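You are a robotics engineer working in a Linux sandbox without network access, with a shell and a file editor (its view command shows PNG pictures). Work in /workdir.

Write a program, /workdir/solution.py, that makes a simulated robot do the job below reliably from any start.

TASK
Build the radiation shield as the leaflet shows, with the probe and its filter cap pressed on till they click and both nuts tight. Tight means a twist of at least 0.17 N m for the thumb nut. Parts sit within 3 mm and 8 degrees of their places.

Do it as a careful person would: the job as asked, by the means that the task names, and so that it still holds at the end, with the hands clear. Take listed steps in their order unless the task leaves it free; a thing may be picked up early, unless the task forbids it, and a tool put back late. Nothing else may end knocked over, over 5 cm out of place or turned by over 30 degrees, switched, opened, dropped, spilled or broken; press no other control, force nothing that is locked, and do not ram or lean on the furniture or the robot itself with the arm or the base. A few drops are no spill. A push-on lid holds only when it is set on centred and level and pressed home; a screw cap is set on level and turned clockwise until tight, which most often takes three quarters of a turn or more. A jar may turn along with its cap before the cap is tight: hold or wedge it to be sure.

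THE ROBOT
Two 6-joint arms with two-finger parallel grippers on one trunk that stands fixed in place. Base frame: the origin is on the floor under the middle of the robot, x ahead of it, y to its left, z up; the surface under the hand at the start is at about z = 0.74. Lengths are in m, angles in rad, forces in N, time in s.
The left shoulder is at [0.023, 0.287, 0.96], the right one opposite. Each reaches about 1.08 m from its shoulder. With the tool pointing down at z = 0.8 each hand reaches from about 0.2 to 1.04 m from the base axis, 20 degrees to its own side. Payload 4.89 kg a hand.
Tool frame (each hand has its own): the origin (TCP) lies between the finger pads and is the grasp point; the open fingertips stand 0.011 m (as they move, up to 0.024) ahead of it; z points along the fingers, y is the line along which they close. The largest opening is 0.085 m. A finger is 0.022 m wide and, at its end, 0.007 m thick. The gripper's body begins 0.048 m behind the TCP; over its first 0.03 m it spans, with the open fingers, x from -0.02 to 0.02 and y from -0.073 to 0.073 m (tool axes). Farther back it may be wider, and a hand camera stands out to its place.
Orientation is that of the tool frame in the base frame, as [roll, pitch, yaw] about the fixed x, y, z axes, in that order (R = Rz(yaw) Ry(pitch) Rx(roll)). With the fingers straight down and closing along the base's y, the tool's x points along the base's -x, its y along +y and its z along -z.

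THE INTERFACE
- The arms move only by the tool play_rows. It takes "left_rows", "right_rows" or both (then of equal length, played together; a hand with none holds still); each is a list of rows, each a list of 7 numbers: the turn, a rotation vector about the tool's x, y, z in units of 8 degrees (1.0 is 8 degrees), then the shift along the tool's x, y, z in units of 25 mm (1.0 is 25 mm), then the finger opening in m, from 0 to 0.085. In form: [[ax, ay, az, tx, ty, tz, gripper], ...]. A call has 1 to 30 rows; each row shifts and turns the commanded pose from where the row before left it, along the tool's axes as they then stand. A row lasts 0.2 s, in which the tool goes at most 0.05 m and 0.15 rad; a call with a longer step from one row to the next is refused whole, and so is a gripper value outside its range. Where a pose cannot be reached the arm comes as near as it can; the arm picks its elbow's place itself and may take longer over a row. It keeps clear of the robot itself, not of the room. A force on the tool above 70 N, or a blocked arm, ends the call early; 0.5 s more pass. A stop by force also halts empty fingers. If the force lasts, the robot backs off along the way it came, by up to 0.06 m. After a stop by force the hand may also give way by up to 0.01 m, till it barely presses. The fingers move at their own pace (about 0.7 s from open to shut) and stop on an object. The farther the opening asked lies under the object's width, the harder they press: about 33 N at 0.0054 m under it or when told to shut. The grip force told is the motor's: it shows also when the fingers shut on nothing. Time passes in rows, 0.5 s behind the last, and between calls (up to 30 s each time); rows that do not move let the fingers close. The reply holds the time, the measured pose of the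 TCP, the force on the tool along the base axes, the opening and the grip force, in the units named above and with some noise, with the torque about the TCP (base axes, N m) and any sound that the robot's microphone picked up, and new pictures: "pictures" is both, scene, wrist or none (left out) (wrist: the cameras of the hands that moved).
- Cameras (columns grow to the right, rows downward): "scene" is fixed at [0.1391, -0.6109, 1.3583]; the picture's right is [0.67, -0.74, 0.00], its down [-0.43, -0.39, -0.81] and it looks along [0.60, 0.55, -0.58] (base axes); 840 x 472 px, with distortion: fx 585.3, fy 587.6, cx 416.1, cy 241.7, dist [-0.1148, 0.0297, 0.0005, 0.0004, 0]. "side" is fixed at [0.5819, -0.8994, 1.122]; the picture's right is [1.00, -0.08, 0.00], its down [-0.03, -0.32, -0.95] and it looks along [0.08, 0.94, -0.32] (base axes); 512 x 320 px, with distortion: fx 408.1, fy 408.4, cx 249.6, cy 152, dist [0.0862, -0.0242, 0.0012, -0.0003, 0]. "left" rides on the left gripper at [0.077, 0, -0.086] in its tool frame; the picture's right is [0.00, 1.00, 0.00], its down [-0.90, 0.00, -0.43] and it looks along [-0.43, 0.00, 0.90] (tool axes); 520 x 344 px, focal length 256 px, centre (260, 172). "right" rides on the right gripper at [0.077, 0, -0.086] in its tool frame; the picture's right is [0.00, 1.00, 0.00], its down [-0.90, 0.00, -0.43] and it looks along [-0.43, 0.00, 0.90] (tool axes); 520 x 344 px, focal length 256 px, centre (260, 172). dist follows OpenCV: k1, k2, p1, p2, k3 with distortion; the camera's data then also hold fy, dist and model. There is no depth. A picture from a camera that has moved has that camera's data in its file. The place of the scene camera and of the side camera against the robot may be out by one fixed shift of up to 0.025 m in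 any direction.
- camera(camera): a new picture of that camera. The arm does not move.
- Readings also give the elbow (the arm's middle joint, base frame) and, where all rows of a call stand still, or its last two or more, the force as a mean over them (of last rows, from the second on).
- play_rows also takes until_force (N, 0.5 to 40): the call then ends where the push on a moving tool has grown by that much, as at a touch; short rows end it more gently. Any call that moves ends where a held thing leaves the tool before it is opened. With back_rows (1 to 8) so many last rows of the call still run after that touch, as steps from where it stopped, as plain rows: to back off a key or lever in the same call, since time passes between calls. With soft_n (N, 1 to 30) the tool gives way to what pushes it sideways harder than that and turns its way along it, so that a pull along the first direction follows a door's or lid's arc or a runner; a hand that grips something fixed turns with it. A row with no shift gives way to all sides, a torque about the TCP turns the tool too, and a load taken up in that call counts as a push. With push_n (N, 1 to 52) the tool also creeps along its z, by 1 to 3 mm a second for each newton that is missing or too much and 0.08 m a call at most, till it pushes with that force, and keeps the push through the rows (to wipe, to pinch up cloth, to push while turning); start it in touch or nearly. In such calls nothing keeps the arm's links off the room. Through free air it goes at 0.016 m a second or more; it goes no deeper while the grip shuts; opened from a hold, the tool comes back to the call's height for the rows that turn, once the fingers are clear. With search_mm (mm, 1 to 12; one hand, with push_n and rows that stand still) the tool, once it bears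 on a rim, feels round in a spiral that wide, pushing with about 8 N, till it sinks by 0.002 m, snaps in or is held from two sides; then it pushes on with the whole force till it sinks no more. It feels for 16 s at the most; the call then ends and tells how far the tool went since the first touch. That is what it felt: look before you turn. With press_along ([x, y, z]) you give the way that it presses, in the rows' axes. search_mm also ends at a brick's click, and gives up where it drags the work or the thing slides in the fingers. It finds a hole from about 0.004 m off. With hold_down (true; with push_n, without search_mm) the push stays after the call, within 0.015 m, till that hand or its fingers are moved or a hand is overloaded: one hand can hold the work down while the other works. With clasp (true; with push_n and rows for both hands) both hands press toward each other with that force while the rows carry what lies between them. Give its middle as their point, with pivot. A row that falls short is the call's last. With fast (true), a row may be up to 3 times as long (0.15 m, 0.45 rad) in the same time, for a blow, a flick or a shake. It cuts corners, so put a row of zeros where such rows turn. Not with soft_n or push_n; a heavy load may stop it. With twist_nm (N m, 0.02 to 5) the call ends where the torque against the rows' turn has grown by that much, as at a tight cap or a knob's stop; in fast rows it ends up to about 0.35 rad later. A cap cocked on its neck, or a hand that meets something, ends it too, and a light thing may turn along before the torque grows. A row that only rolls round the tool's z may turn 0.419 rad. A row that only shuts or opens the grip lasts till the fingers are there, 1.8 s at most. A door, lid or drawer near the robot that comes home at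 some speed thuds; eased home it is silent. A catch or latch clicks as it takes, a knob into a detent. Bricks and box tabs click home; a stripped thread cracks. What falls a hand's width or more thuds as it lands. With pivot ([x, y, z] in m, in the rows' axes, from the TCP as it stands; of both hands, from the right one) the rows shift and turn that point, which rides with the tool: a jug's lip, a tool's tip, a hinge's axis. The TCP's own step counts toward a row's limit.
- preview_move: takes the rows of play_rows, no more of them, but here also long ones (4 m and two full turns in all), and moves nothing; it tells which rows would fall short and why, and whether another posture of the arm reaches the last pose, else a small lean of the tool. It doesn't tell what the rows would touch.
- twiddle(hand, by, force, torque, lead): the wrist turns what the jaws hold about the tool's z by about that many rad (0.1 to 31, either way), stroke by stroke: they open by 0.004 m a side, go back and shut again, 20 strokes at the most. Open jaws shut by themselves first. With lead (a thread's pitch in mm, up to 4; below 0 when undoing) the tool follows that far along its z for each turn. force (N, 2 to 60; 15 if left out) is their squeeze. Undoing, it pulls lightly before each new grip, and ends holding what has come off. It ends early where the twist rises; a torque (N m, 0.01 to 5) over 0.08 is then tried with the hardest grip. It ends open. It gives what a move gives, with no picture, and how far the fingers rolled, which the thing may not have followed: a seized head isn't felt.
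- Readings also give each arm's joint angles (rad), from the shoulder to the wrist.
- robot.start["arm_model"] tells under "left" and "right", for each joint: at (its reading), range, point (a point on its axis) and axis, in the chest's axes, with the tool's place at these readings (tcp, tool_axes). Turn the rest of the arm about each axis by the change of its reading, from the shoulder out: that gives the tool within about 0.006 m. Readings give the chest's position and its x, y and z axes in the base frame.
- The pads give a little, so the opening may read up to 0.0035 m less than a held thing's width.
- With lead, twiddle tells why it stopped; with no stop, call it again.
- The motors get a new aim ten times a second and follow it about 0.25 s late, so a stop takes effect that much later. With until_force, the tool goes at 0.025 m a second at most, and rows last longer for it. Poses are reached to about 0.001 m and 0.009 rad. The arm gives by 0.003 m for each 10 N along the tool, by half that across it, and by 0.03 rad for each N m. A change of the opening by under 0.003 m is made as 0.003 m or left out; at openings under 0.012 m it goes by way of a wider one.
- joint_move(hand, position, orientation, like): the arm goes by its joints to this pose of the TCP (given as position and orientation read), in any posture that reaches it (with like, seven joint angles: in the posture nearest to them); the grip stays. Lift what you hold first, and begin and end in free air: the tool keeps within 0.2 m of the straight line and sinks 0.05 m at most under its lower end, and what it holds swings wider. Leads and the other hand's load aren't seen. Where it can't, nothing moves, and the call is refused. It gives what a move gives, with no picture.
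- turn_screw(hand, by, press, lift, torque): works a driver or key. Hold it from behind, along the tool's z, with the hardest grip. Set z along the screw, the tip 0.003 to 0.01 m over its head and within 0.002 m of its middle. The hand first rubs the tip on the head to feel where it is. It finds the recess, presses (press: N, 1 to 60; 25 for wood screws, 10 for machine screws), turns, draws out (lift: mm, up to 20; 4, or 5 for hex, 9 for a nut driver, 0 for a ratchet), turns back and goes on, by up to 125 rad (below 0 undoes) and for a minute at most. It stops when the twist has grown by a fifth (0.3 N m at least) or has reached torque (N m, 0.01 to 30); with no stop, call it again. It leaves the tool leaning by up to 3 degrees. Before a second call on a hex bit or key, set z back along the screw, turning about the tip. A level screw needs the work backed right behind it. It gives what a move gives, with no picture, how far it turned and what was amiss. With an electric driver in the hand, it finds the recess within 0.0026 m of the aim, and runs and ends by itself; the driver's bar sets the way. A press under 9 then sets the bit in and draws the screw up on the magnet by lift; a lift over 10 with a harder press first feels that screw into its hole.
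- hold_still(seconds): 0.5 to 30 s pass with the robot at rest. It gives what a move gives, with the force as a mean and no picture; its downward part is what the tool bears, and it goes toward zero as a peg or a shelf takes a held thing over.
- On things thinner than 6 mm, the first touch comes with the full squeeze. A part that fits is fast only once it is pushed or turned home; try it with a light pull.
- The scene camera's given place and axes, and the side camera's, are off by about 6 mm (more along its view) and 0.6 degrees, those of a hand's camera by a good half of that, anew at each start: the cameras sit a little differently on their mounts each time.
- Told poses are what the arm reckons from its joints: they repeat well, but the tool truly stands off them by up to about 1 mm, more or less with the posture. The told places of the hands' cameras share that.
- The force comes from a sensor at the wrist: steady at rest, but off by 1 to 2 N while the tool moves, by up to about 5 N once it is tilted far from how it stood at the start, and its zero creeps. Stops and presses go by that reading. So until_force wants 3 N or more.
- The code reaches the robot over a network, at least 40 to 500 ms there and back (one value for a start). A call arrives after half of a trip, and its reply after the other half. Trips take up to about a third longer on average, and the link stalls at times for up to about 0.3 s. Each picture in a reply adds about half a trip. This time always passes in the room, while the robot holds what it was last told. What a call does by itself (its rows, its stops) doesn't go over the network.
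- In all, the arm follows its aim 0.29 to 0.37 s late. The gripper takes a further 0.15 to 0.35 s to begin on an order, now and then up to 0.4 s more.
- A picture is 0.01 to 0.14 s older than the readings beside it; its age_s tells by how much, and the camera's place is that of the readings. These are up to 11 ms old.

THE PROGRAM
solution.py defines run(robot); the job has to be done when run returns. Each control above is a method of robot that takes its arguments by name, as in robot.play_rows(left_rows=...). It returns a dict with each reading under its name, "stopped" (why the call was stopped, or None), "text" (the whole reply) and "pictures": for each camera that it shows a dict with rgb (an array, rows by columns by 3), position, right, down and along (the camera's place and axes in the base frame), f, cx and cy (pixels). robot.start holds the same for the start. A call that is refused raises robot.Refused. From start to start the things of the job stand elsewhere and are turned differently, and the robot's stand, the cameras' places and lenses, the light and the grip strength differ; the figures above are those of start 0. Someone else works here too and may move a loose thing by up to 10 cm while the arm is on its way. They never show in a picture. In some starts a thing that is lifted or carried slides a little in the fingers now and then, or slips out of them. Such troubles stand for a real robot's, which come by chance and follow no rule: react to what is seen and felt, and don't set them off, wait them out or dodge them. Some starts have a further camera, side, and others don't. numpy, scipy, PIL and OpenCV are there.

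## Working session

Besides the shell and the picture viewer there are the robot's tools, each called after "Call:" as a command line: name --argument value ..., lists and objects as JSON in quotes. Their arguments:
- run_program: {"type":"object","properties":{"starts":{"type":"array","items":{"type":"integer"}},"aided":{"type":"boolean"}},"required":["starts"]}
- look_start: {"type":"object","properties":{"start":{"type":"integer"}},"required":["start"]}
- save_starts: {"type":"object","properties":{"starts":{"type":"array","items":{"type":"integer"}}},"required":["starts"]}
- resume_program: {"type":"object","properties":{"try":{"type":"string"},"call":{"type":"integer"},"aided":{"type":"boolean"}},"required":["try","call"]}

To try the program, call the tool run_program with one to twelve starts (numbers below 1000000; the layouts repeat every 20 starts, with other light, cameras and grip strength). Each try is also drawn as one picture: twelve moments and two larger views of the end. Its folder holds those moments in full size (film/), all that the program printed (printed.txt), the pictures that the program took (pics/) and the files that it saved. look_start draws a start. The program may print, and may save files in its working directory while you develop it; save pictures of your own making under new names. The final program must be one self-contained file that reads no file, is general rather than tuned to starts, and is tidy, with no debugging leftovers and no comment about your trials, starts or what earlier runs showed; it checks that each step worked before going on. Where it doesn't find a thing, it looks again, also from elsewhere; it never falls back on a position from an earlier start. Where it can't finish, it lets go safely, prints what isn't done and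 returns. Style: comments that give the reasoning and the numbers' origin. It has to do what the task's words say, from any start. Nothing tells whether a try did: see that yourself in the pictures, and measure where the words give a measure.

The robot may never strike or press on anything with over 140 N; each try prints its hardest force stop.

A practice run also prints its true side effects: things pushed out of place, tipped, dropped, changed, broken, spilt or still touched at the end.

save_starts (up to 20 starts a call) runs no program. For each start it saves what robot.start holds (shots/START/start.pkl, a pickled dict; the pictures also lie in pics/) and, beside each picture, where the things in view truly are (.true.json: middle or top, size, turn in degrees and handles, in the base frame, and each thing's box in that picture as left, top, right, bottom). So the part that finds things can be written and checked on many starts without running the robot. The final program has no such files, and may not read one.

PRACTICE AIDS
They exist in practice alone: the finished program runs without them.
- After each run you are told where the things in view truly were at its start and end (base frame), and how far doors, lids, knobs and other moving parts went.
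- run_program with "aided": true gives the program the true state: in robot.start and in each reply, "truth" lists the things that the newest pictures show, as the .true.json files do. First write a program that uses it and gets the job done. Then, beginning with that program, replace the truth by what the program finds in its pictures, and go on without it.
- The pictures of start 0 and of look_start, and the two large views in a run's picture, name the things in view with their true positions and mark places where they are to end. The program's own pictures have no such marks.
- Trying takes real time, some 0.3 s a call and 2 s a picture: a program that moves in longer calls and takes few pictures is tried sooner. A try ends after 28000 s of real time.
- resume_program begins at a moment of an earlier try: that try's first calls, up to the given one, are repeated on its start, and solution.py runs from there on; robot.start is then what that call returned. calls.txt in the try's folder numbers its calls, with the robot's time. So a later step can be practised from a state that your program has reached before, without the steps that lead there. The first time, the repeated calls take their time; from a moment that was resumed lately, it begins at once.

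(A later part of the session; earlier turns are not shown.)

Call:
run_program --starts '[505,507,513,514,517,409,600,604,608,612,615,618]' --aided true

```text
start 505: the program ran to its end; ended at 2003 s after 480 calls; force stops 0; side effects: none; picture: runs/025_start505/film.png
truly, at the start (base frame, m): rod spacer middle [0.313, -0.312, 0.757], turned -50.0 degrees; rod spacer middle [0.373, -0.021, 0.757], turned -176.0 degrees; louvre plate middle [0.384, 0.246, 0.757], turned -89.0 degrees; rod spacer middle [0.367, -0.323, 0.757], turned -111.0 degrees; rod spacer middle [0.367, -0.357, 0.757], turned -158.0 degrees; louvre plate middle [0.338, -0.114, 0.757], turned 102.0 degrees; rod spacer middle [0.331, -0.487, 0.747], turned 51.0 degrees; rod spacer middle [0.455, -0.299, 0.757], turned -179.0 degrees; louvre plate middle [0.545, 0.18, 0.757], turned -90.0 degrees; rod spacer middle [0.563, -0.349, 0.757], turned -94.0 degrees; rod spacer middle [0.496, -0.39, 0.757], turned -159.0 degrees; louvre plate middle [0.545, 0.035, 0.757], turned -90.0 degrees; rod spacer middle [0.43, -0.359, 0.757], turned 9.0 degrees; rod spacer middle [0.6, -0.465, 0.757], turned 34.0 degrees; shield roof middle [0.531, -0.267, 0.763], turned -180.0 degrees; air probe middle [0.609, -0.354, 0.758], turned 60.0 degrees
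truly, at the end (base frame, m): louvre plate middle [0.5, -0.11, 0.77], turned -90.0 degrees; louvre plate middle [0.5, -0.111, 0.804], turned 90.0 degrees; louvre plate middle [0.5, -0.111, 0.787], turned -90.0 degrees; louvre plate middle [0.5, -0.111, 0.821], turned -90.0 degrees; rod spacer middle [0.5, -0.078, 0.767], turned 81.0 degrees; shield roof middle [0.5, -0.111, 0.844], turned -91.0 degrees; air probe middle [0.5, -0.11, 0.786], turned 90.0 degrees; filter cap middle [0.5, -0.11, 0.81], turned 90.0 degrees; thumb nut middle [0.5, -0.143, 0.855], turned -160.0 degrees; thumb nut middle [0.5, -0.077, 0.855], turned 88.0 degrees; wire brush middle [0.15, -0.78, 0.87], turned -180.0 degrees; orange t-shirt middle [0.682, 0.414, 0.784], its own corners (two of the hem, then the upper outer ends) [[0.674, 0.508, 0.744], [0.702, 0.403, 0.742], [0.554, 0.494, 0.752], [0.742, 0.483, 0.741]], the middle of its top edge [0.65, 0.303, 0.744], 12% lying open
Trouble with the filter cap: the held thing left the tool.
Trouble with the right spacer under louvre plate 3: the held thing left the tool.
Trouble with the left thumb nut: the held thing left the tool.
The shield is built.
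end sim 2003 real 4196 cpu 188

start 507: the program ran to its end; ended at 2030 s after 483 calls; force stops 0; side effects: none; picture: runs/025_start507/film.png
truly, at the start (base frame, m): rod spacer middle [0.301, -0.259, 0.747], turned 20.0 degrees; rod spacer middle [0.595, 0.047, 0.757], turned 38.0 degrees; louvre plate middle [0.403, 0.335, 0.757], turned 91.0 degrees; rod spacer middle [0.452, -0.296, 0.757], turned 114.0 degrees; rod spacer middle [0.504, -0.253, 0.757], turned -34.0 degrees; louvre plate middle [0.339, 0.103, 0.757], turned 126.0 degrees; rod spacer middle [0.624, -0.225, 0.757], turned 1.0 degrees; rod spacer middle [0.617, -0.272, 0.757], turned 45.0 degrees; louvre plate middle [0.556, 0.271, 0.757], turned 86.0 degrees; rod spacer middle [0.327, -0.324, 0.757], turned 55.0 degrees; rod spacer middle [0.361, -0.219, 0.757], turned -101.0 degrees; louvre plate middle [0.545, 0.135, 0.757], turned -90.0 degrees; rod spacer middle [0.382, -0.189, 0.757], turned -168.0 degrees; rod spacer middle [0.529, -0.416, 0.747], turned -87.0 degrees; shield roof middle [0.536, -0.164, 0.763], turned 102.0 degrees; air probe middle [0.317, -0.186, 0.758], turned 41.0 degrees
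truly, at the end (base frame, m): rod spacer middle [0.5, -0.043, 0.818], turned 50.0 degrees; rod spacer middle [0.5, -0.043, 0.784], turned 9.0 degrees; louvre plate middle [0.5, -0.009, 0.804], turned 89.0 degrees; rod spacer middle [0.5, -0.043, 0.767], turned 157.0 degrees; rod spacer middle [0.5, -0.043, 0.835], turned -79.0 degrees; louvre plate middle [0.5, -0.009, 0.787], turned 90.0 degrees; rod spacer middle [0.501, 0.023, 0.784], turned 45.0 degrees; rod spacer middle [0.5, -0.043, 0.801], turned 90.0 degrees; louvre plate middle [0.501, -0.011, 0.821], turned 89.0 degrees; rod spacer middle [0.501, 0.023, 0.767], turned 133.0 degrees; rod spacer middle [0.501, 0.022, 0.818], turned -76.0 degrees; louvre plate middle [0.5, -0.009, 0.77], turned -91.0 degrees; rod spacer middle [0.5, 0.022, 0.835], turned -157.0 degrees; rod spacer middle [0.5, 0.023, 0.801], turned -28.0 degrees; shield roof middle [0.501, -0.011, 0.844], turned 89.0 degrees; air probe middle [0.5, -0.01, 0.786], turned 104.0 degrees
Trouble with the filter cap: the held thing left the tool.
Trouble with louvre plate 4: the held thing left the tool.
Trouble with the right spacer under the roof: the held thing left the tool.
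The shield is built.
end sim 2030 real 4090 cpu 240

start 513: the program ran to its end; ended at 1674 s after 390 calls; force stops 0; side effects: none; picture: runs/025_start513/film.png
truly, at the start (base frame, m): rod spacer middle [0.916, -0.049, 0.757], turned 136.0 degrees; rod spacer middle [0.762, -0.143, 0.757], turned -109.0 degrees; louvre plate middle [0.728, 0.361, 0.755], turned -164.0 degrees; rod spacer middle [0.629, -0.325, 0.757], turned -123.0 degrees; rod spacer middle [0.761, -0.222, 0.757], turned 32.0 degrees; louvre plate middle [0.649, -0.033, 0.757], turned -173.0 degrees; rod spacer middle [0.824, -0.259, 0.757], turned -15.0 degrees; rod spacer middle [0.659, -0.285, 0.757], turned 139.0 degrees; louvre plate middle [0.925, 0.287, 0.757], turned -1.0 degrees; rod spacer middle [0.779, -0.275, 0.757], turned -81.0 degrees; rod spacer middle [0.925, -0.196, 0.757], turned -58.0 degrees; louvre plate middle [0.802, 0.138, 0.757], turned 112.0 degrees; rod spacer middle [0.624, -0.364, 0.757], turned 58.0 degrees; rod spacer middle [0.742, -0.391, 0.747], turned 93.0 degrees; shield roof middle [0.845, -0.17, 0.763], turned -90.0 degrees; air probe middle [0.887, -0.274, 0.758], turned 132.0 degrees
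truly, at the end (base frame, m): rod spacer middle [0.799, -0.044, 0.767], turned -168.0 degrees; rod spacer middle [0.799, 0.023, 0.784], turned -92.0 degrees; louvre plate middle [0.8, -0.01, 0.821], turned 90.0 degrees; rod spacer middle [0.8, 0.022, 0.801], turned -80.0 degrees; rod spacer middle [0.8, 0.023, 0.767], turned 90.0 degrees; louvre plate middle [0.8, -0.009, 0.77], turned -89.0 degrees; rod spacer middle [0.799, -0.043, 0.835], turned 0.0 degrees; rod spacer middle [0.799, -0.043, 0.784], turned 179.0 degrees; louvre plate middle [0.8, -0.01, 0.804], turned -90.0 degrees; rod spacer middle [0.8, 0.022, 0.835], turned -66.0 degrees; rod spacer middle [0.799, 0.022, 0.818], turned -39.0 degrees; louvre plate middle [0.8, -0.01, 0.787], turned 90.0 degrees; rod spacer middle [0.799, -0.043, 0.818], turned 77.0 degrees; rod spacer middle [0.8, -0.043, 0.801], turned 125.0 degrees; shield roof middle [0.8, -0.011, 0.844], turned -90.0 degrees; air probe middle [0.799, -0.01, 0.787], turned -90.0 degrees
The shield is built.
end sim 1673 real 3330 cpu 142

start 514: the program ran to its end; ended at 1759 s after 405 calls; force stops 0; side effects: none; picture: runs/025_start514/film.png
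truly, at the start (base frame, m): rod spacer middle [0.493, -0.304, 0.746], turned 90.0 degrees; rod spacer middle [0.821, 0.114, 0.757], turned 36.0 degrees; louvre plate middle [0.569, 0.313, 0.757], turned -179.0 degrees; rod spacer middle [0.57, -0.291, 0.757], turned 166.0 degrees; rod spacer middle [0.566, -0.227, 0.757], turned 118.0 degrees; louvre plate middle [0.553, 0.105, 0.757], turned -109.0 degrees; rod spacer middle [0.546, -0.418, 0.747], turned 83.0 degrees; rod spacer middle [0.524, -0.265, 0.757], turned 14.0 degrees; louvre plate middle [0.767, 0.236, 0.757], turned -126.0 degrees; rod spacer middle [0.538, -0.175, 0.757], turned 114.0 degrees; rod spacer middle [0.65, -0.2, 0.757], turned -15.0 degrees; louvre plate middle [0.545, -0.048, 0.757], turned -179.0 degrees; rod spacer middle [0.654, -0.245, 0.757], turned -39.0 degrees; rod spacer middle [0.594, -0.41, 0.747], turned 134.0 degrees; shield roof middle [0.745, -0.17, 0.763], turned -90.0 degrees; air probe middle [0.531, -0.208, 0.758], turned 10.0 degrees
truly, at the end (base frame, m): louvre plate middle [0.7, -0.009, 0.787], turned 89.0 degrees; louvre plate middle [0.701, -0.009, 0.821], turned -90.0 degrees; louvre plate middle [0.701, -0.01, 0.77], turned -91.0 degrees; louvre plate middle [0.7, -0.009, 0.804], turned -90.0 degrees; shield roof middle [0.701, -0.01, 0.844], turned -91.0 degrees; air probe middle [0.7, -0.009, 0.787], turned -91.0 degrees; filter cap middle [0.7, -0.009, 0.81], turned 177.0 degrees; thumb nut middle [0.7, -0.042, 0.854], turned -5.0 degrees; thumb nut middle [0.701, 0.024, 0.854], turned 84.0 degrees; wire brush middle [0.35, -0.68, 0.87], turned -180.0 degrees; base plate middle [0.35, -0.85, 0.856], turned -180.0 degrees
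The shield is built.
end sim 1759 real 3519 cpu 137

start 517: the program ran to its end; ended at 1733 s after 399 calls; force stops 0; side effects: none; picture: runs/025_start517/film.png
truly, at the start (base frame, m): rod spacer middle [0.795, -0.031, 0.757], turned 146.0 degrees; rod spacer middle [0.842, -0.075, 0.746], turned 91.0 degrees; louvre plate middle [0.559, 0.368, 0.754], turned -53.0 degrees; rod spacer middle [0.656, -0.257, 0.757], turned 153.0 degrees; rod spacer middle [0.544, -0.278, 0.757], turned -178.0 degrees; louvre plate middle [0.53, -0.083, 0.757], turned 137.0 degrees; rod spacer middle [0.638, -0.299, 0.757], turned -74.0 degrees; rod spacer middle [0.638, -0.204, 0.757], turned 99.0 degrees; louvre plate middle [0.745, 0.28, 0.757], turned -90.0 degrees; rod spacer middle [0.517, -0.209, 0.757], turned 21.0 degrees; rod spacer middle [0.517, -0.383, 0.747], turned 99.0 degrees; louvre plate middle [0.745, 0.135, 0.757], turned -90.0 degrees; rod spacer middle [0.597, -0.307, 0.757], turned 56.0 degrees; rod spacer middle [0.646, -0.396, 0.747], turned 38.0 degrees; shield roof middle [0.766, -0.172, 0.763], turned 0.0 degrees; air probe middle [0.601, -0.268, 0.758], turned 75.0 degrees
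truly, at the end (base frame, m): rod spacer middle [0.7, 0.022, 0.767], turned 30.0 degrees; rod spacer middle [0.7, 0.022, 0.835], turned -153.0 degrees; louvre plate middle [0.7, -0.011, 0.821], turned -89.0 degrees; louvre plate middle [0.701, -0.011, 0.77], turned 90.0 degrees; rod spacer middle [0.7, 0.022, 0.784], turned 132.0 degrees; louvre plate middle [0.701, -0.01, 0.804], turned -90.0 degrees; louvre plate middle [0.7, -0.01, 0.787], turned -90.0 degrees; shield roof middle [0.7, -0.011, 0.844], turned 91.0 degrees; air probe middle [0.7, -0.011, 0.786], turned -90.0 degrees; filter cap middle [0.7, -0.011, 0.81], turned -177.0 degrees; thumb nut middle [0.7, 0.022, 0.855], turned 120.0 degrees; thumb nut middle [0.7, -0.044, 0.855], turned 30.0 degrees; wire brush middle [0.35, -0.68, 0.87], turned 180.0 degrees; base plate middle [0.35, -0.85, 0.856], turned -180.0 degrees
The shield is built.
end sim 1732 real 4034 cpu 142

start 409: the program ran to its end; ended at 1649 s after 396 calls; force stops 0; side effects: none; picture: runs/025_start409/film.png
truly, at the start (base frame, m): rod spacer middle [0.578, 0.011, 0.757], turned 12.0 degrees; rod spacer middle [0.535, 0.019, 0.757], turned -8.0 degrees; louvre plate middle [0.313, 0.311, 0.757], turned 94.0 degrees; rod spacer middle [0.341, -0.323, 0.757], turned 66.0 degrees; rod spacer middle [0.285, -0.19, 0.757], turned 8.0 degrees; louvre plate middle [0.295, 0.157, 0.757], turned 115.0 degrees; rod spacer middle [0.557, -0.277, 0.757], turned 142.0 degrees; rod spacer middle [0.293, -0.362, 0.757], turned 57.0 degrees; louvre plate middle [0.552, 0.29, 0.757], turned -70.0 degrees; rod spacer middle [0.44, -0.193, 0.757], turned -139.0 degrees; rod spacer middle [0.35, -0.198, 0.757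], turned 85.0 degrees; louvre plate middle [0.495, 0.135, 0.757], turned -90.0 degrees; rod spacer middle [0.299, -0.225, 0.757], turned -49.0 degrees; rod spacer middle [0.542, -0.322, 0.757], turned -153.0 degrees; shield roof middle [0.521, -0.143, 0.763], turned -179.0 degrees; air probe middle [0.405, -0.264, 0.758], turned 103.0 degrees
truly, at the end (base frame, m): rod spacer middle [0.45, -0.042, 0.818], turned -3.0 degrees; rod spacer middle [0.45, 0.024, 0.801], turned 73.0 degrees; louvre plate middle [0.449, -0.009, 0.787], turned 90.0 degrees; rod spacer middle [0.449, -0.041, 0.767], turned 146.0 degrees; rod spacer middle [0.449, 0.024, 0.818], turned 68.0 degrees; louvre plate middle [0.45, -0.01, 0.804], turned 90.0 degrees; rod spacer middle [0.449, 0.024, 0.784], turned 177.0 degrees; rod spacer middle [0.45, 0.024, 0.767], turned 150.0 degrees; louvre plate middle [0.45, -0.009, 0.821], turned -90.0 degrees; rod spacer middle [0.449, -0.042, 0.784], turned -104.0 degrees; rod spacer middle [0.45, 0.024, 0.835], turned 85.0 degrees; louvre plate middle [0.449, -0.008, 0.77], turned -90.0 degrees; rod spacer middle [0.449, -0.042, 0.835], turned -34.0 degrees; rod spacer middle [0.45, -0.042, 0.801], turned -108.0 degrees; shield roof middle [0.45, -0.01, 0.844], turned -91.0 degrees; air probe middle [0.45, -0.009, 0.787], turned 90.0 degrees
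The shield is built.
end sim 1649 real 3910 cpu 148

start 600: the program ran to its end; ended at 2232 s after 582 calls; force stops 0; side effects: none; picture: runs/025_start600/film.png
truly, at the start (base frame, m): rod spacer middle [0.641, -0.172, 0.757], turned -157.0 degrees; rod spacer middle [0.885, -0.066, 0.757], turned -34.0 degrees; louvre plate middle [0.673, 0.363, 0.755], turned -129.0 degrees; rod spacer middle [0.69, -0.274, 0.757], turned 9.0 degrees; rod spacer middle [0.643, -0.314, 0.757], turned 75.0 degrees; louvre plate middle [0.644, -0.012, 0.757], turned -30.0 degrees; rod spacer middle [0.757, -0.212, 0.757], turned 105.0 degrees; rod spacer middle [0.722, -0.272, 0.757], turned -170.0 degrees; louvre plate middle [0.884, 0.276, 0.757], turned -11.0 degrees; rod spacer middle [0.641, -0.281, 0.757], turned -15.0 degrees; rod spacer middle [0.704, -0.307, 0.757], turned 41.0 degrees; louvre plate middle [0.845, 0.135, 0.757], turned -90.0 degrees; rod spacer middle [0.625, -0.383, 0.747], turned 43.0 degrees; rod spacer middle [0.809, -0.4, 0.747], turned -19.0 degrees; shield roof middle [0.845, -0.17, 0.763], turned -90.0 degrees; air probe middle [0.715, -0.191, 0.758], turned 94.0 degrees
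truly, at the end (base frame, m): rod spacer middle [0.801, -0.043, 0.767], turned -150.0 degrees; rod spacer middle [0.801, -0.043, 0.784], turned 162.0 degrees; louvre plate middle [0.801, -0.009, 0.821], turned 90.0 degrees; rod spacer middle [0.801, -0.042, 0.835], turned 24.0 degrees; rod spacer middle [0.8, -0.043, 0.818], turned 110.0 degrees; louvre plate middle [0.801, -0.01, 0.77], turned -90.0 degrees; rod spacer middle [0.801, 0.023, 0.767], turned 139.0 degrees; rod spacer middle [0.801, 0.023, 0.835], turned -179.0 degrees; louvre plate middle [0.801, -0.009, 0.804], turned -90.0 degrees; rod spacer middle [0.801, 0.023, 0.818], turned 2.0 degrees; rod spacer middle [0.801, 0.023, 0.801], turned 100.0 degrees; louvre plate middle [0.801, -0.009, 0.787], turned -90.0 degrees; rod spacer middle [0.801, 0.023, 0.784], turned 79.0 degrees; rod spacer middle [0.801, -0.043, 0.801], turned -19.0 degrees; shield roof middle [0.801, -0.011, 0.844], turned -90.0 degrees; air probe middle [0.801, -0.01, 0.786], turned -90.0 degrees
Trouble with the filter cap: the held thing left the tool.
Trouble with the right thumb nut: the held thing left the tool.
Trouble with the left thumb nut: the thumb nut did not go on.
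Trouble with the left thumb nut: the held thing left the tool.
The shield is built.
end sim 2232 real 4478 cpu 226

start 604: the program ran to its end; ended at 1602 s after 397 calls; force stops 0; side effects: none; picture: runs/025_start604/film.png
truly, at the start (base frame, m): rod spacer middle [0.39, -0.243, 0.746], turned -79.0 degrees; rod spacer middle [0.471, -0.176, 0.757], turned -67.0 degrees; louvre plate middle [0.497, 0.218, 0.757], turned 22.0 degrees; rod spacer middle [0.446, -0.465, 0.757], turned -10.0 degrees; rod spacer middle [0.621, -0.375, 0.757], turned -38.0 degrees; louvre plate middle [0.451, -0.041, 0.757], turned 162.0 degrees; rod spacer middle [0.568, -0.344, 0.757], turned -111.0 degrees; rod spacer middle [0.726, -0.364, 0.757], turned -66.0 degrees; louvre plate middle [0.645, 0.18, 0.757], turned -90.0 degrees; rod spacer middle [0.728, -0.302, 0.757], turned 175.0 degrees; rod spacer middle [0.483, -0.281, 0.757], turned -165.0 degrees; louvre plate middle [0.634, 0.045, 0.757], turned 77.0 degrees; rod spacer middle [0.433, -0.515, 0.747], turned 32.0 degrees; rod spacer middle [0.535, -0.518, 0.747], turned -2.0 degrees; shield roof middle [0.645, -0.27, 0.763], turned -90.0 degrees; air probe middle [0.442, -0.358, 0.758], turned 150.0 degrees
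truly, at the end (base frame, m): rod spacer middle [0.6, -0.077, 0.835], turned -104.0 degrees; rod spacer middle [0.6, -0.142, 0.767], turned -45.0 degrees; louvre plate middle [0.6, -0.11, 0.821], turned -90.0 degrees; rod spacer middle [0.6, -0.142, 0.784], turned 64.0 degrees; rod spacer middle [0.6, -0.143, 0.835], turned -8.0 degrees; louvre plate middle [0.6, -0.109, 0.787], turned 90.0 degrees; rod spacer middle [0.6, -0.077, 0.818], turned -67.0 degrees; rod spacer middle [0.6, -0.077, 0.767], turned -21.0 degrees; louvre plate middle [0.601, -0.109, 0.804], turned -90.0 degrees; rod spacer middle [0.601, -0.142, 0.801], turned -140.0 degrees; rod spacer middle [0.601, -0.076, 0.784], turned -124.0 degrees; louvre plate middle [0.601, -0.11, 0.77], turned 90.0 degrees; rod spacer middle [0.6, -0.077, 0.801], turned 105.0 degrees; rod spacer middle [0.6, -0.142, 0.818], turned 73.0 degrees; shield roof middle [0.601, -0.11, 0.844], turned -90.0 degrees; air probe middle [0.6, -0.11, 0.787], turned -165.0 degrees
The shield is built.
end sim 1602 real 3587 cpu 141

start 608: the program ran to its end; ended at 1814 s after 430 calls; force stops 0; side effects: none; picture: runs/025_start608/film.png
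truly, at the start (base frame, m): rod spacer middle [0.425, -0.104, 0.757], turned 83.0 degrees; rod spacer middle [0.647, -0.037, 0.757], turned 103.0 degrees; louvre plate middle [0.432, 0.374, 0.754], turned -103.0 degrees; rod spacer middle [0.386, -0.243, 0.757], turned 69.0 degrees; rod spacer middle [0.479, -0.28, 0.757], turned -4.0 degrees; louvre plate middle [0.405, -0.009, 0.757], turned -13.0 degrees; rod spacer middle [0.516, -0.245, 0.757], turned 5.0 degrees; rod spacer middle [0.69, -0.241, 0.747], turned 30.0 degrees; louvre plate middle [0.634, 0.28, 0.757], turned -103.0 degrees; rod spacer middle [0.376, -0.338, 0.757], turned 119.0 degrees; rod spacer middle [0.473, -0.242, 0.757], turned -111.0 degrees; louvre plate middle [0.595, 0.135, 0.757], turned -90.0 degrees; rod spacer middle [0.387, -0.177, 0.757], turned 130.0 degrees; rod spacer middle [0.517, -0.345, 0.757], turned -49.0 degrees; shield roof middle [0.572, -0.161, 0.763], turned -81.0 degrees; air probe middle [0.693, -0.178, 0.748], turned -1.0 degrees
truly, at the end (base frame, m): rod spacer middle [0.55, -0.043, 0.801], turned 96.0 degrees; rod spacer middle [0.55, 0.023, 0.801], turned 119.0 degrees; louvre plate middle [0.55, -0.011, 0.821], turned 90.0 degrees; rod spacer middle [0.55, 0.022, 0.767], turned 130.0 degrees; rod spacer middle [0.55, -0.043, 0.835], turned 29.0 degrees; louvre plate middle [0.55, -0.011, 0.787], turned 90.0 degrees; louvre plate middle [0.55, -0.011, 0.77], turned -90.0 degrees; rod spacer middle [0.55, 0.022, 0.835], turned -81.0 degrees; louvre plate middle [0.55, -0.01, 0.804], turned -90.0 degrees; rod spacer middle [0.55, -0.043, 0.784], turned 170.0 degrees; shield roof middle [0.551, -0.011, 0.844], turned -90.0 degrees; air probe middle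 [0.55, -0.011, 0.786], turned -16.0 degrees; filter cap middle [0.55, -0.01, 0.81], turned 96.0 degrees; thumb nut middle [0.55, -0.044, 0.855], turned -179.0 degrees; thumb nut middle [0.55, 0.022, 0.855], turned -37.0 degrees; wire brush middle [0.2, -0.68, 0.87], turned -180.0 degrees
Trouble with the probe: the probe has moved.
The shield is built.
end sim 1814 real 3941 cpu 162

start 612: the program ran to its end; ended at 1697 s after 416 calls; force stops 0; side effects: none; picture: runs/025_start612/film.png
truly, at the start (base frame, m): rod spacer middle [0.501, -0.055, 0.747], turned -158.0 degrees; rod spacer middle [0.823, -0.154, 0.757], turned -7.0 degrees; louvre plate middle [0.609, 0.354, 0.756], turned 9.0 degrees; rod spacer middle [0.517, -0.355, 0.757], turned -139.0 degrees; rod spacer middle [0.68, -0.25, 0.757], turned -147.0 degrees; louvre plate middle [0.595, 0.135, 0.757], turned -90.0 degrees; rod spacer middle [0.633, -0.223, 0.757], turned -21.0 degrees; rod spacer middle [0.639, -0.178, 0.757], turned 27.0 degrees; louvre plate middle [0.745, 0.28, 0.757], turned -90.0 degrees; rod spacer middle [0.573, -0.199, 0.757], turned -76.0 degrees; rod spacer middle [0.597, -0.241, 0.757], turned -18.0 degrees; louvre plate middle [0.745, 0.135, 0.757], turned -90.0 degrees; rod spacer middle [0.541, -0.213, 0.757], turned -96.0 degrees; rod spacer middle [0.688, -0.329, 0.757], turned -134.0 degrees; shield roof middle [0.745, -0.17, 0.763], turned -90.0 degrees; air probe middle [0.714, -0.254, 0.758], turned 79.0 degrees
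truly, at the end (base frame, m): rod spacer middle [0.7, -0.043, 0.801], turned -130.0 degrees; rod spacer middle [0.7, -0.043, 0.835], turned 9.0 degrees; louvre plate middle [0.7, -0.009, 0.821], turned -89.0 degrees; rod spacer middle [0.7, 0.023, 0.767], turned -92.0 degrees; rod spacer middle [0.7, -0.042, 0.767], turned -105.0 degrees; louvre plate middle [0.7, -0.01, 0.787], turned -90.0 degrees; rod spacer middle [0.7, 0.023, 0.835], turned -11.0 degrees; rod spacer middle [0.7, 0.022, 0.818], turned 57.0 degrees; louvre plate middle [0.7, -0.009, 0.77], turned -90.0 degrees; rod spacer middle [0.7, 0.023, 0.801], turned -46.0 degrees; rod spacer middle [0.699, 0.023, 0.784], turned 31.0 degrees; louvre plate middle [0.7, -0.009, 0.804], turned -90.0 degrees; rod spacer middle [0.7, -0.043, 0.818], turned -66.0 degrees; rod spacer middle [0.7, -0.043, 0.784], turned -89.0 degrees; shield roof middle [0.7, -0.011, 0.844], turned -90.0 degrees; air probe middle [0.7, -0.01, 0.786], turned -104.0 degrees
The shield is built.
end sim 1697 real 3512 cpu 156

start 615: the program ran to its end; ended at 2097 s after 576 calls; force stops 0; side effects: none; picture: runs/025_start615/film.png
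truly, at the start (base frame, m): rod spacer middle [0.589, -0.131, 0.747], turned 155.0 degrees; rod spacer middle [0.251, -0.298, 0.747], turned -17.0 degrees; louvre plate middle [0.342, 0.307, 0.757], turned -173.0 degrees; rod spacer middle [0.374, -0.275, 0.757], turned -92.0 degrees; rod spacer middle [0.407, -0.247, 0.757], turned -171.0 degrees; louvre plate middle [0.303, 0.075, 0.757], turned 113.0 degrees; rod spacer middle [0.291, -0.392, 0.747], turned 48.0 degrees; rod spacer middle [0.37, -0.301, 0.757], turned 176.0 degrees; louvre plate middle [0.563, 0.291, 0.757], turned -93.0 degrees; rod spacer middle [0.369, -0.248, 0.757], turned 89.0 degrees; rod spacer middle [0.379, -0.185, 0.757], turned -94.0 degrees; louvre plate middle [0.495, 0.135, 0.757], turned -90.0 degrees; rod spacer middle [0.296, -0.226, 0.757], turned -50.0 degrees; rod spacer middle [0.59, -0.349, 0.747], turned -2.0 degrees; shield roof middle [0.495, -0.17, 0.763], turned -90.0 degrees; air probe middle [0.618, -0.249, 0.748], turned -173.0 degrees
truly, at the end (base frame, m): rod spacer middle [0.451, 0.022, 0.784], turned 176.0 degrees; rod spacer middle [0.25, -0.297, 0.747], turned -15.0 degrees; louvre plate middle [0.451, -0.011, 0.77], turned 90.0 degrees; rod spacer middle [0.45, 0.022, 0.817], turned -46.0 degrees; rod spacer middle [0.451, -0.044, 0.8], turned -130.0 degrees; louvre plate middle [0.451, -0.011, 0.82], turned 90.0 degrees; rod spacer middle [0.45, -0.044, 0.834], turned 100.0 degrees; rod spacer middle [0.45, -0.044, 0.817], turned 176.0 degrees; louvre plate middle [0.451, -0.011, 0.787], turned -90.0 degrees; rod spacer middle [0.451, 0.022, 0.8], turned -166.0 degrees; rod spacer middle [0.45, -0.044, 0.767], turned -59.0 degrees; louvre plate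 middle [0.451, -0.01, 0.803], turned -90.0 degrees; rod spacer middle [0.45, 0.022, 0.767], turned -18.0 degrees; rod spacer middle [0.451, -0.044, 0.784], turned 64.0 degrees; shield roof middle [0.495, -0.17, 0.763], turned -90.0 degrees; air probe middle [0.45, -0.011, 0.787], turned -163.0 degrees
Trouble with louvre plate 1: the louvre plate has moved.
Trouble with the right spacer under louvre plate 2: the spacer did not go on.
Trouble with the right spacer under louvre plate 2: the spacer did not go on.
Trouble with the left spacer under the roof: a pose was out of reach.
Trouble with the left spacer under the roof: a pose was out of reach.
Trouble with the left spacer under the roof: a pose was out of reach.
Trouble with the left spacer under the roof: a pose was out of reach.
Trouble with the left spacer under the roof: a pose was out of reach.
Trouble with the left spacer under the roof: a pose was out of reach.
Not done: the left spacer under the roof, the roof, the right thumb nut, the left thumb nut.
end sim 2097 real 2634 cpu 345

start 618: the program ran to its end; ended at 1683 s after 409 calls; force stops 0; side effects: none; picture: runs/025_start618/film.png
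truly, at the start (base frame, m): rod spacer middle [0.364, -0.086, 0.757], turned -103.0 degrees; rod spacer middle [0.397, -0.117, 0.757], turned 71.0 degrees; louvre plate middle [0.483, 0.243, 0.757], turned -161.0 degrees; rod spacer middle [0.698, -0.235, 0.746], turned -94.0 degrees; rod spacer middle [0.394, -0.326, 0.757], turned -175.0 degrees; louvre plate middle [0.396, 0.025, 0.757], turned 46.0 degrees; rod spacer middle [0.37, -0.456, 0.747], turned 114.0 degrees; rod spacer middle [0.374, -0.226, 0.757], turned -58.0 degrees; louvre plate middle [0.683, 0.239, 0.757], turned 172.0 degrees; rod spacer middle [0.516, -0.298, 0.757], turned 121.0 degrees; rod spacer middle [0.625, -0.312, 0.757], turned 69.0 degrees; louvre plate middle [0.639, 0.091, 0.757], turned -115.0 degrees; rod spacer middle [0.432, -0.236, 0.757], turned -56.0 degrees; rod spacer middle [0.655, -0.437, 0.746], turned 2.0 degrees; shield roof middle [0.595, -0.22, 0.763], turned -90.0 degrees; air probe middle [0.438, -0.33, 0.758], turned 46.0 degrees
truly, at the end (base frame, m): rod spacer middle [0.55, -0.027, 0.801], turned -89.0 degrees; rod spacer middle [0.55, -0.093, 0.801], turned 87.0 degrees; louvre plate middle [0.551, -0.059, 0.77], turned 90.0 degrees; rod spacer middle [0.55, -0.027, 0.835], turned 0.0 degrees; rod spacer middle [0.551, -0.027, 0.784], turned -144.0 degrees; louvre plate middle [0.551, -0.06, 0.787], turned 90.0 degrees; rod spacer middle [0.55, -0.093, 0.818], turned 152.0 degrees; rod spacer middle [0.551, -0.027, 0.767], turned -37.0 degrees; louvre plate middle [0.551, -0.06, 0.821], turned 90.0 degrees; rod spacer middle [0.551, -0.027, 0.818], turned 169.0 degrees; rod spacer middle [0.55, -0.093, 0.767], turned 118.0 degrees; louvre plate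 middle [0.55, -0.06, 0.804], turned -91.0 degrees; rod spacer middle [0.55, -0.093, 0.784], turned 0.0 degrees; rod spacer middle [0.55, -0.092, 0.835], turned 47.0 degrees; shield roof middle [0.55, -0.061, 0.844], turned -90.0 degrees; air probe middle [0.551, -0.06, 0.786], turned 90.0 degrees
The shield is built.
end sim 1683 real 3749 cpu 161
```

```bash
cd /workdir && ls runs | tail -30 && wc -l src/*.py && cat runs/025_start615/printed.txt | tail -120
```

```text
019_start418
019_start419
020_start501
020_start502
020_start503
020_start505
020_start506
020_start507
020_start509
020_start510
020_start513
020_start514
020_start516
020_start517
021_start513
022_start514
023_start514
024_start513
025_start409
025_start505
025_start507
025_start513
025_start514
025_start517
025_start600
025_start604
025_start608
025_start612
025_start615
025_start618
  108 src/10_basics.py
  157 src/20_shapes.py
  155 src/30_arm.py
  215 src/40_views.py
  353 src/50_bench.py
  275 src/60_plans.py
  145 src/70_robot.py
  396 src/80_job.py
 1804 total
Trouble with louvre plate 1: the louvre plate has moved.
Trouble with the right spacer under louvre plate 2: the spacer did not go on.
Trouble with the right spacer under louvre plate 2: the spacer did not go on.
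Trouble with the left spacer under the roof: a pose was out of reach.
Trouble with the left spacer under the roof: a pose was out of reach.
Trouble with the left spacer under the roof: a pose was out of reach.
Trouble with the left spacer under the roof: a pose was out of reach.
Trouble with the left spacer under the roof: a pose was out of reach.
Trouble with the left spacer under the roof: a pose was out of reach.
Not done: the left spacer under the roof, the roof, the right thumb nut, the left thumb nut.
end sim 2097 real 2634 cpu 345
```

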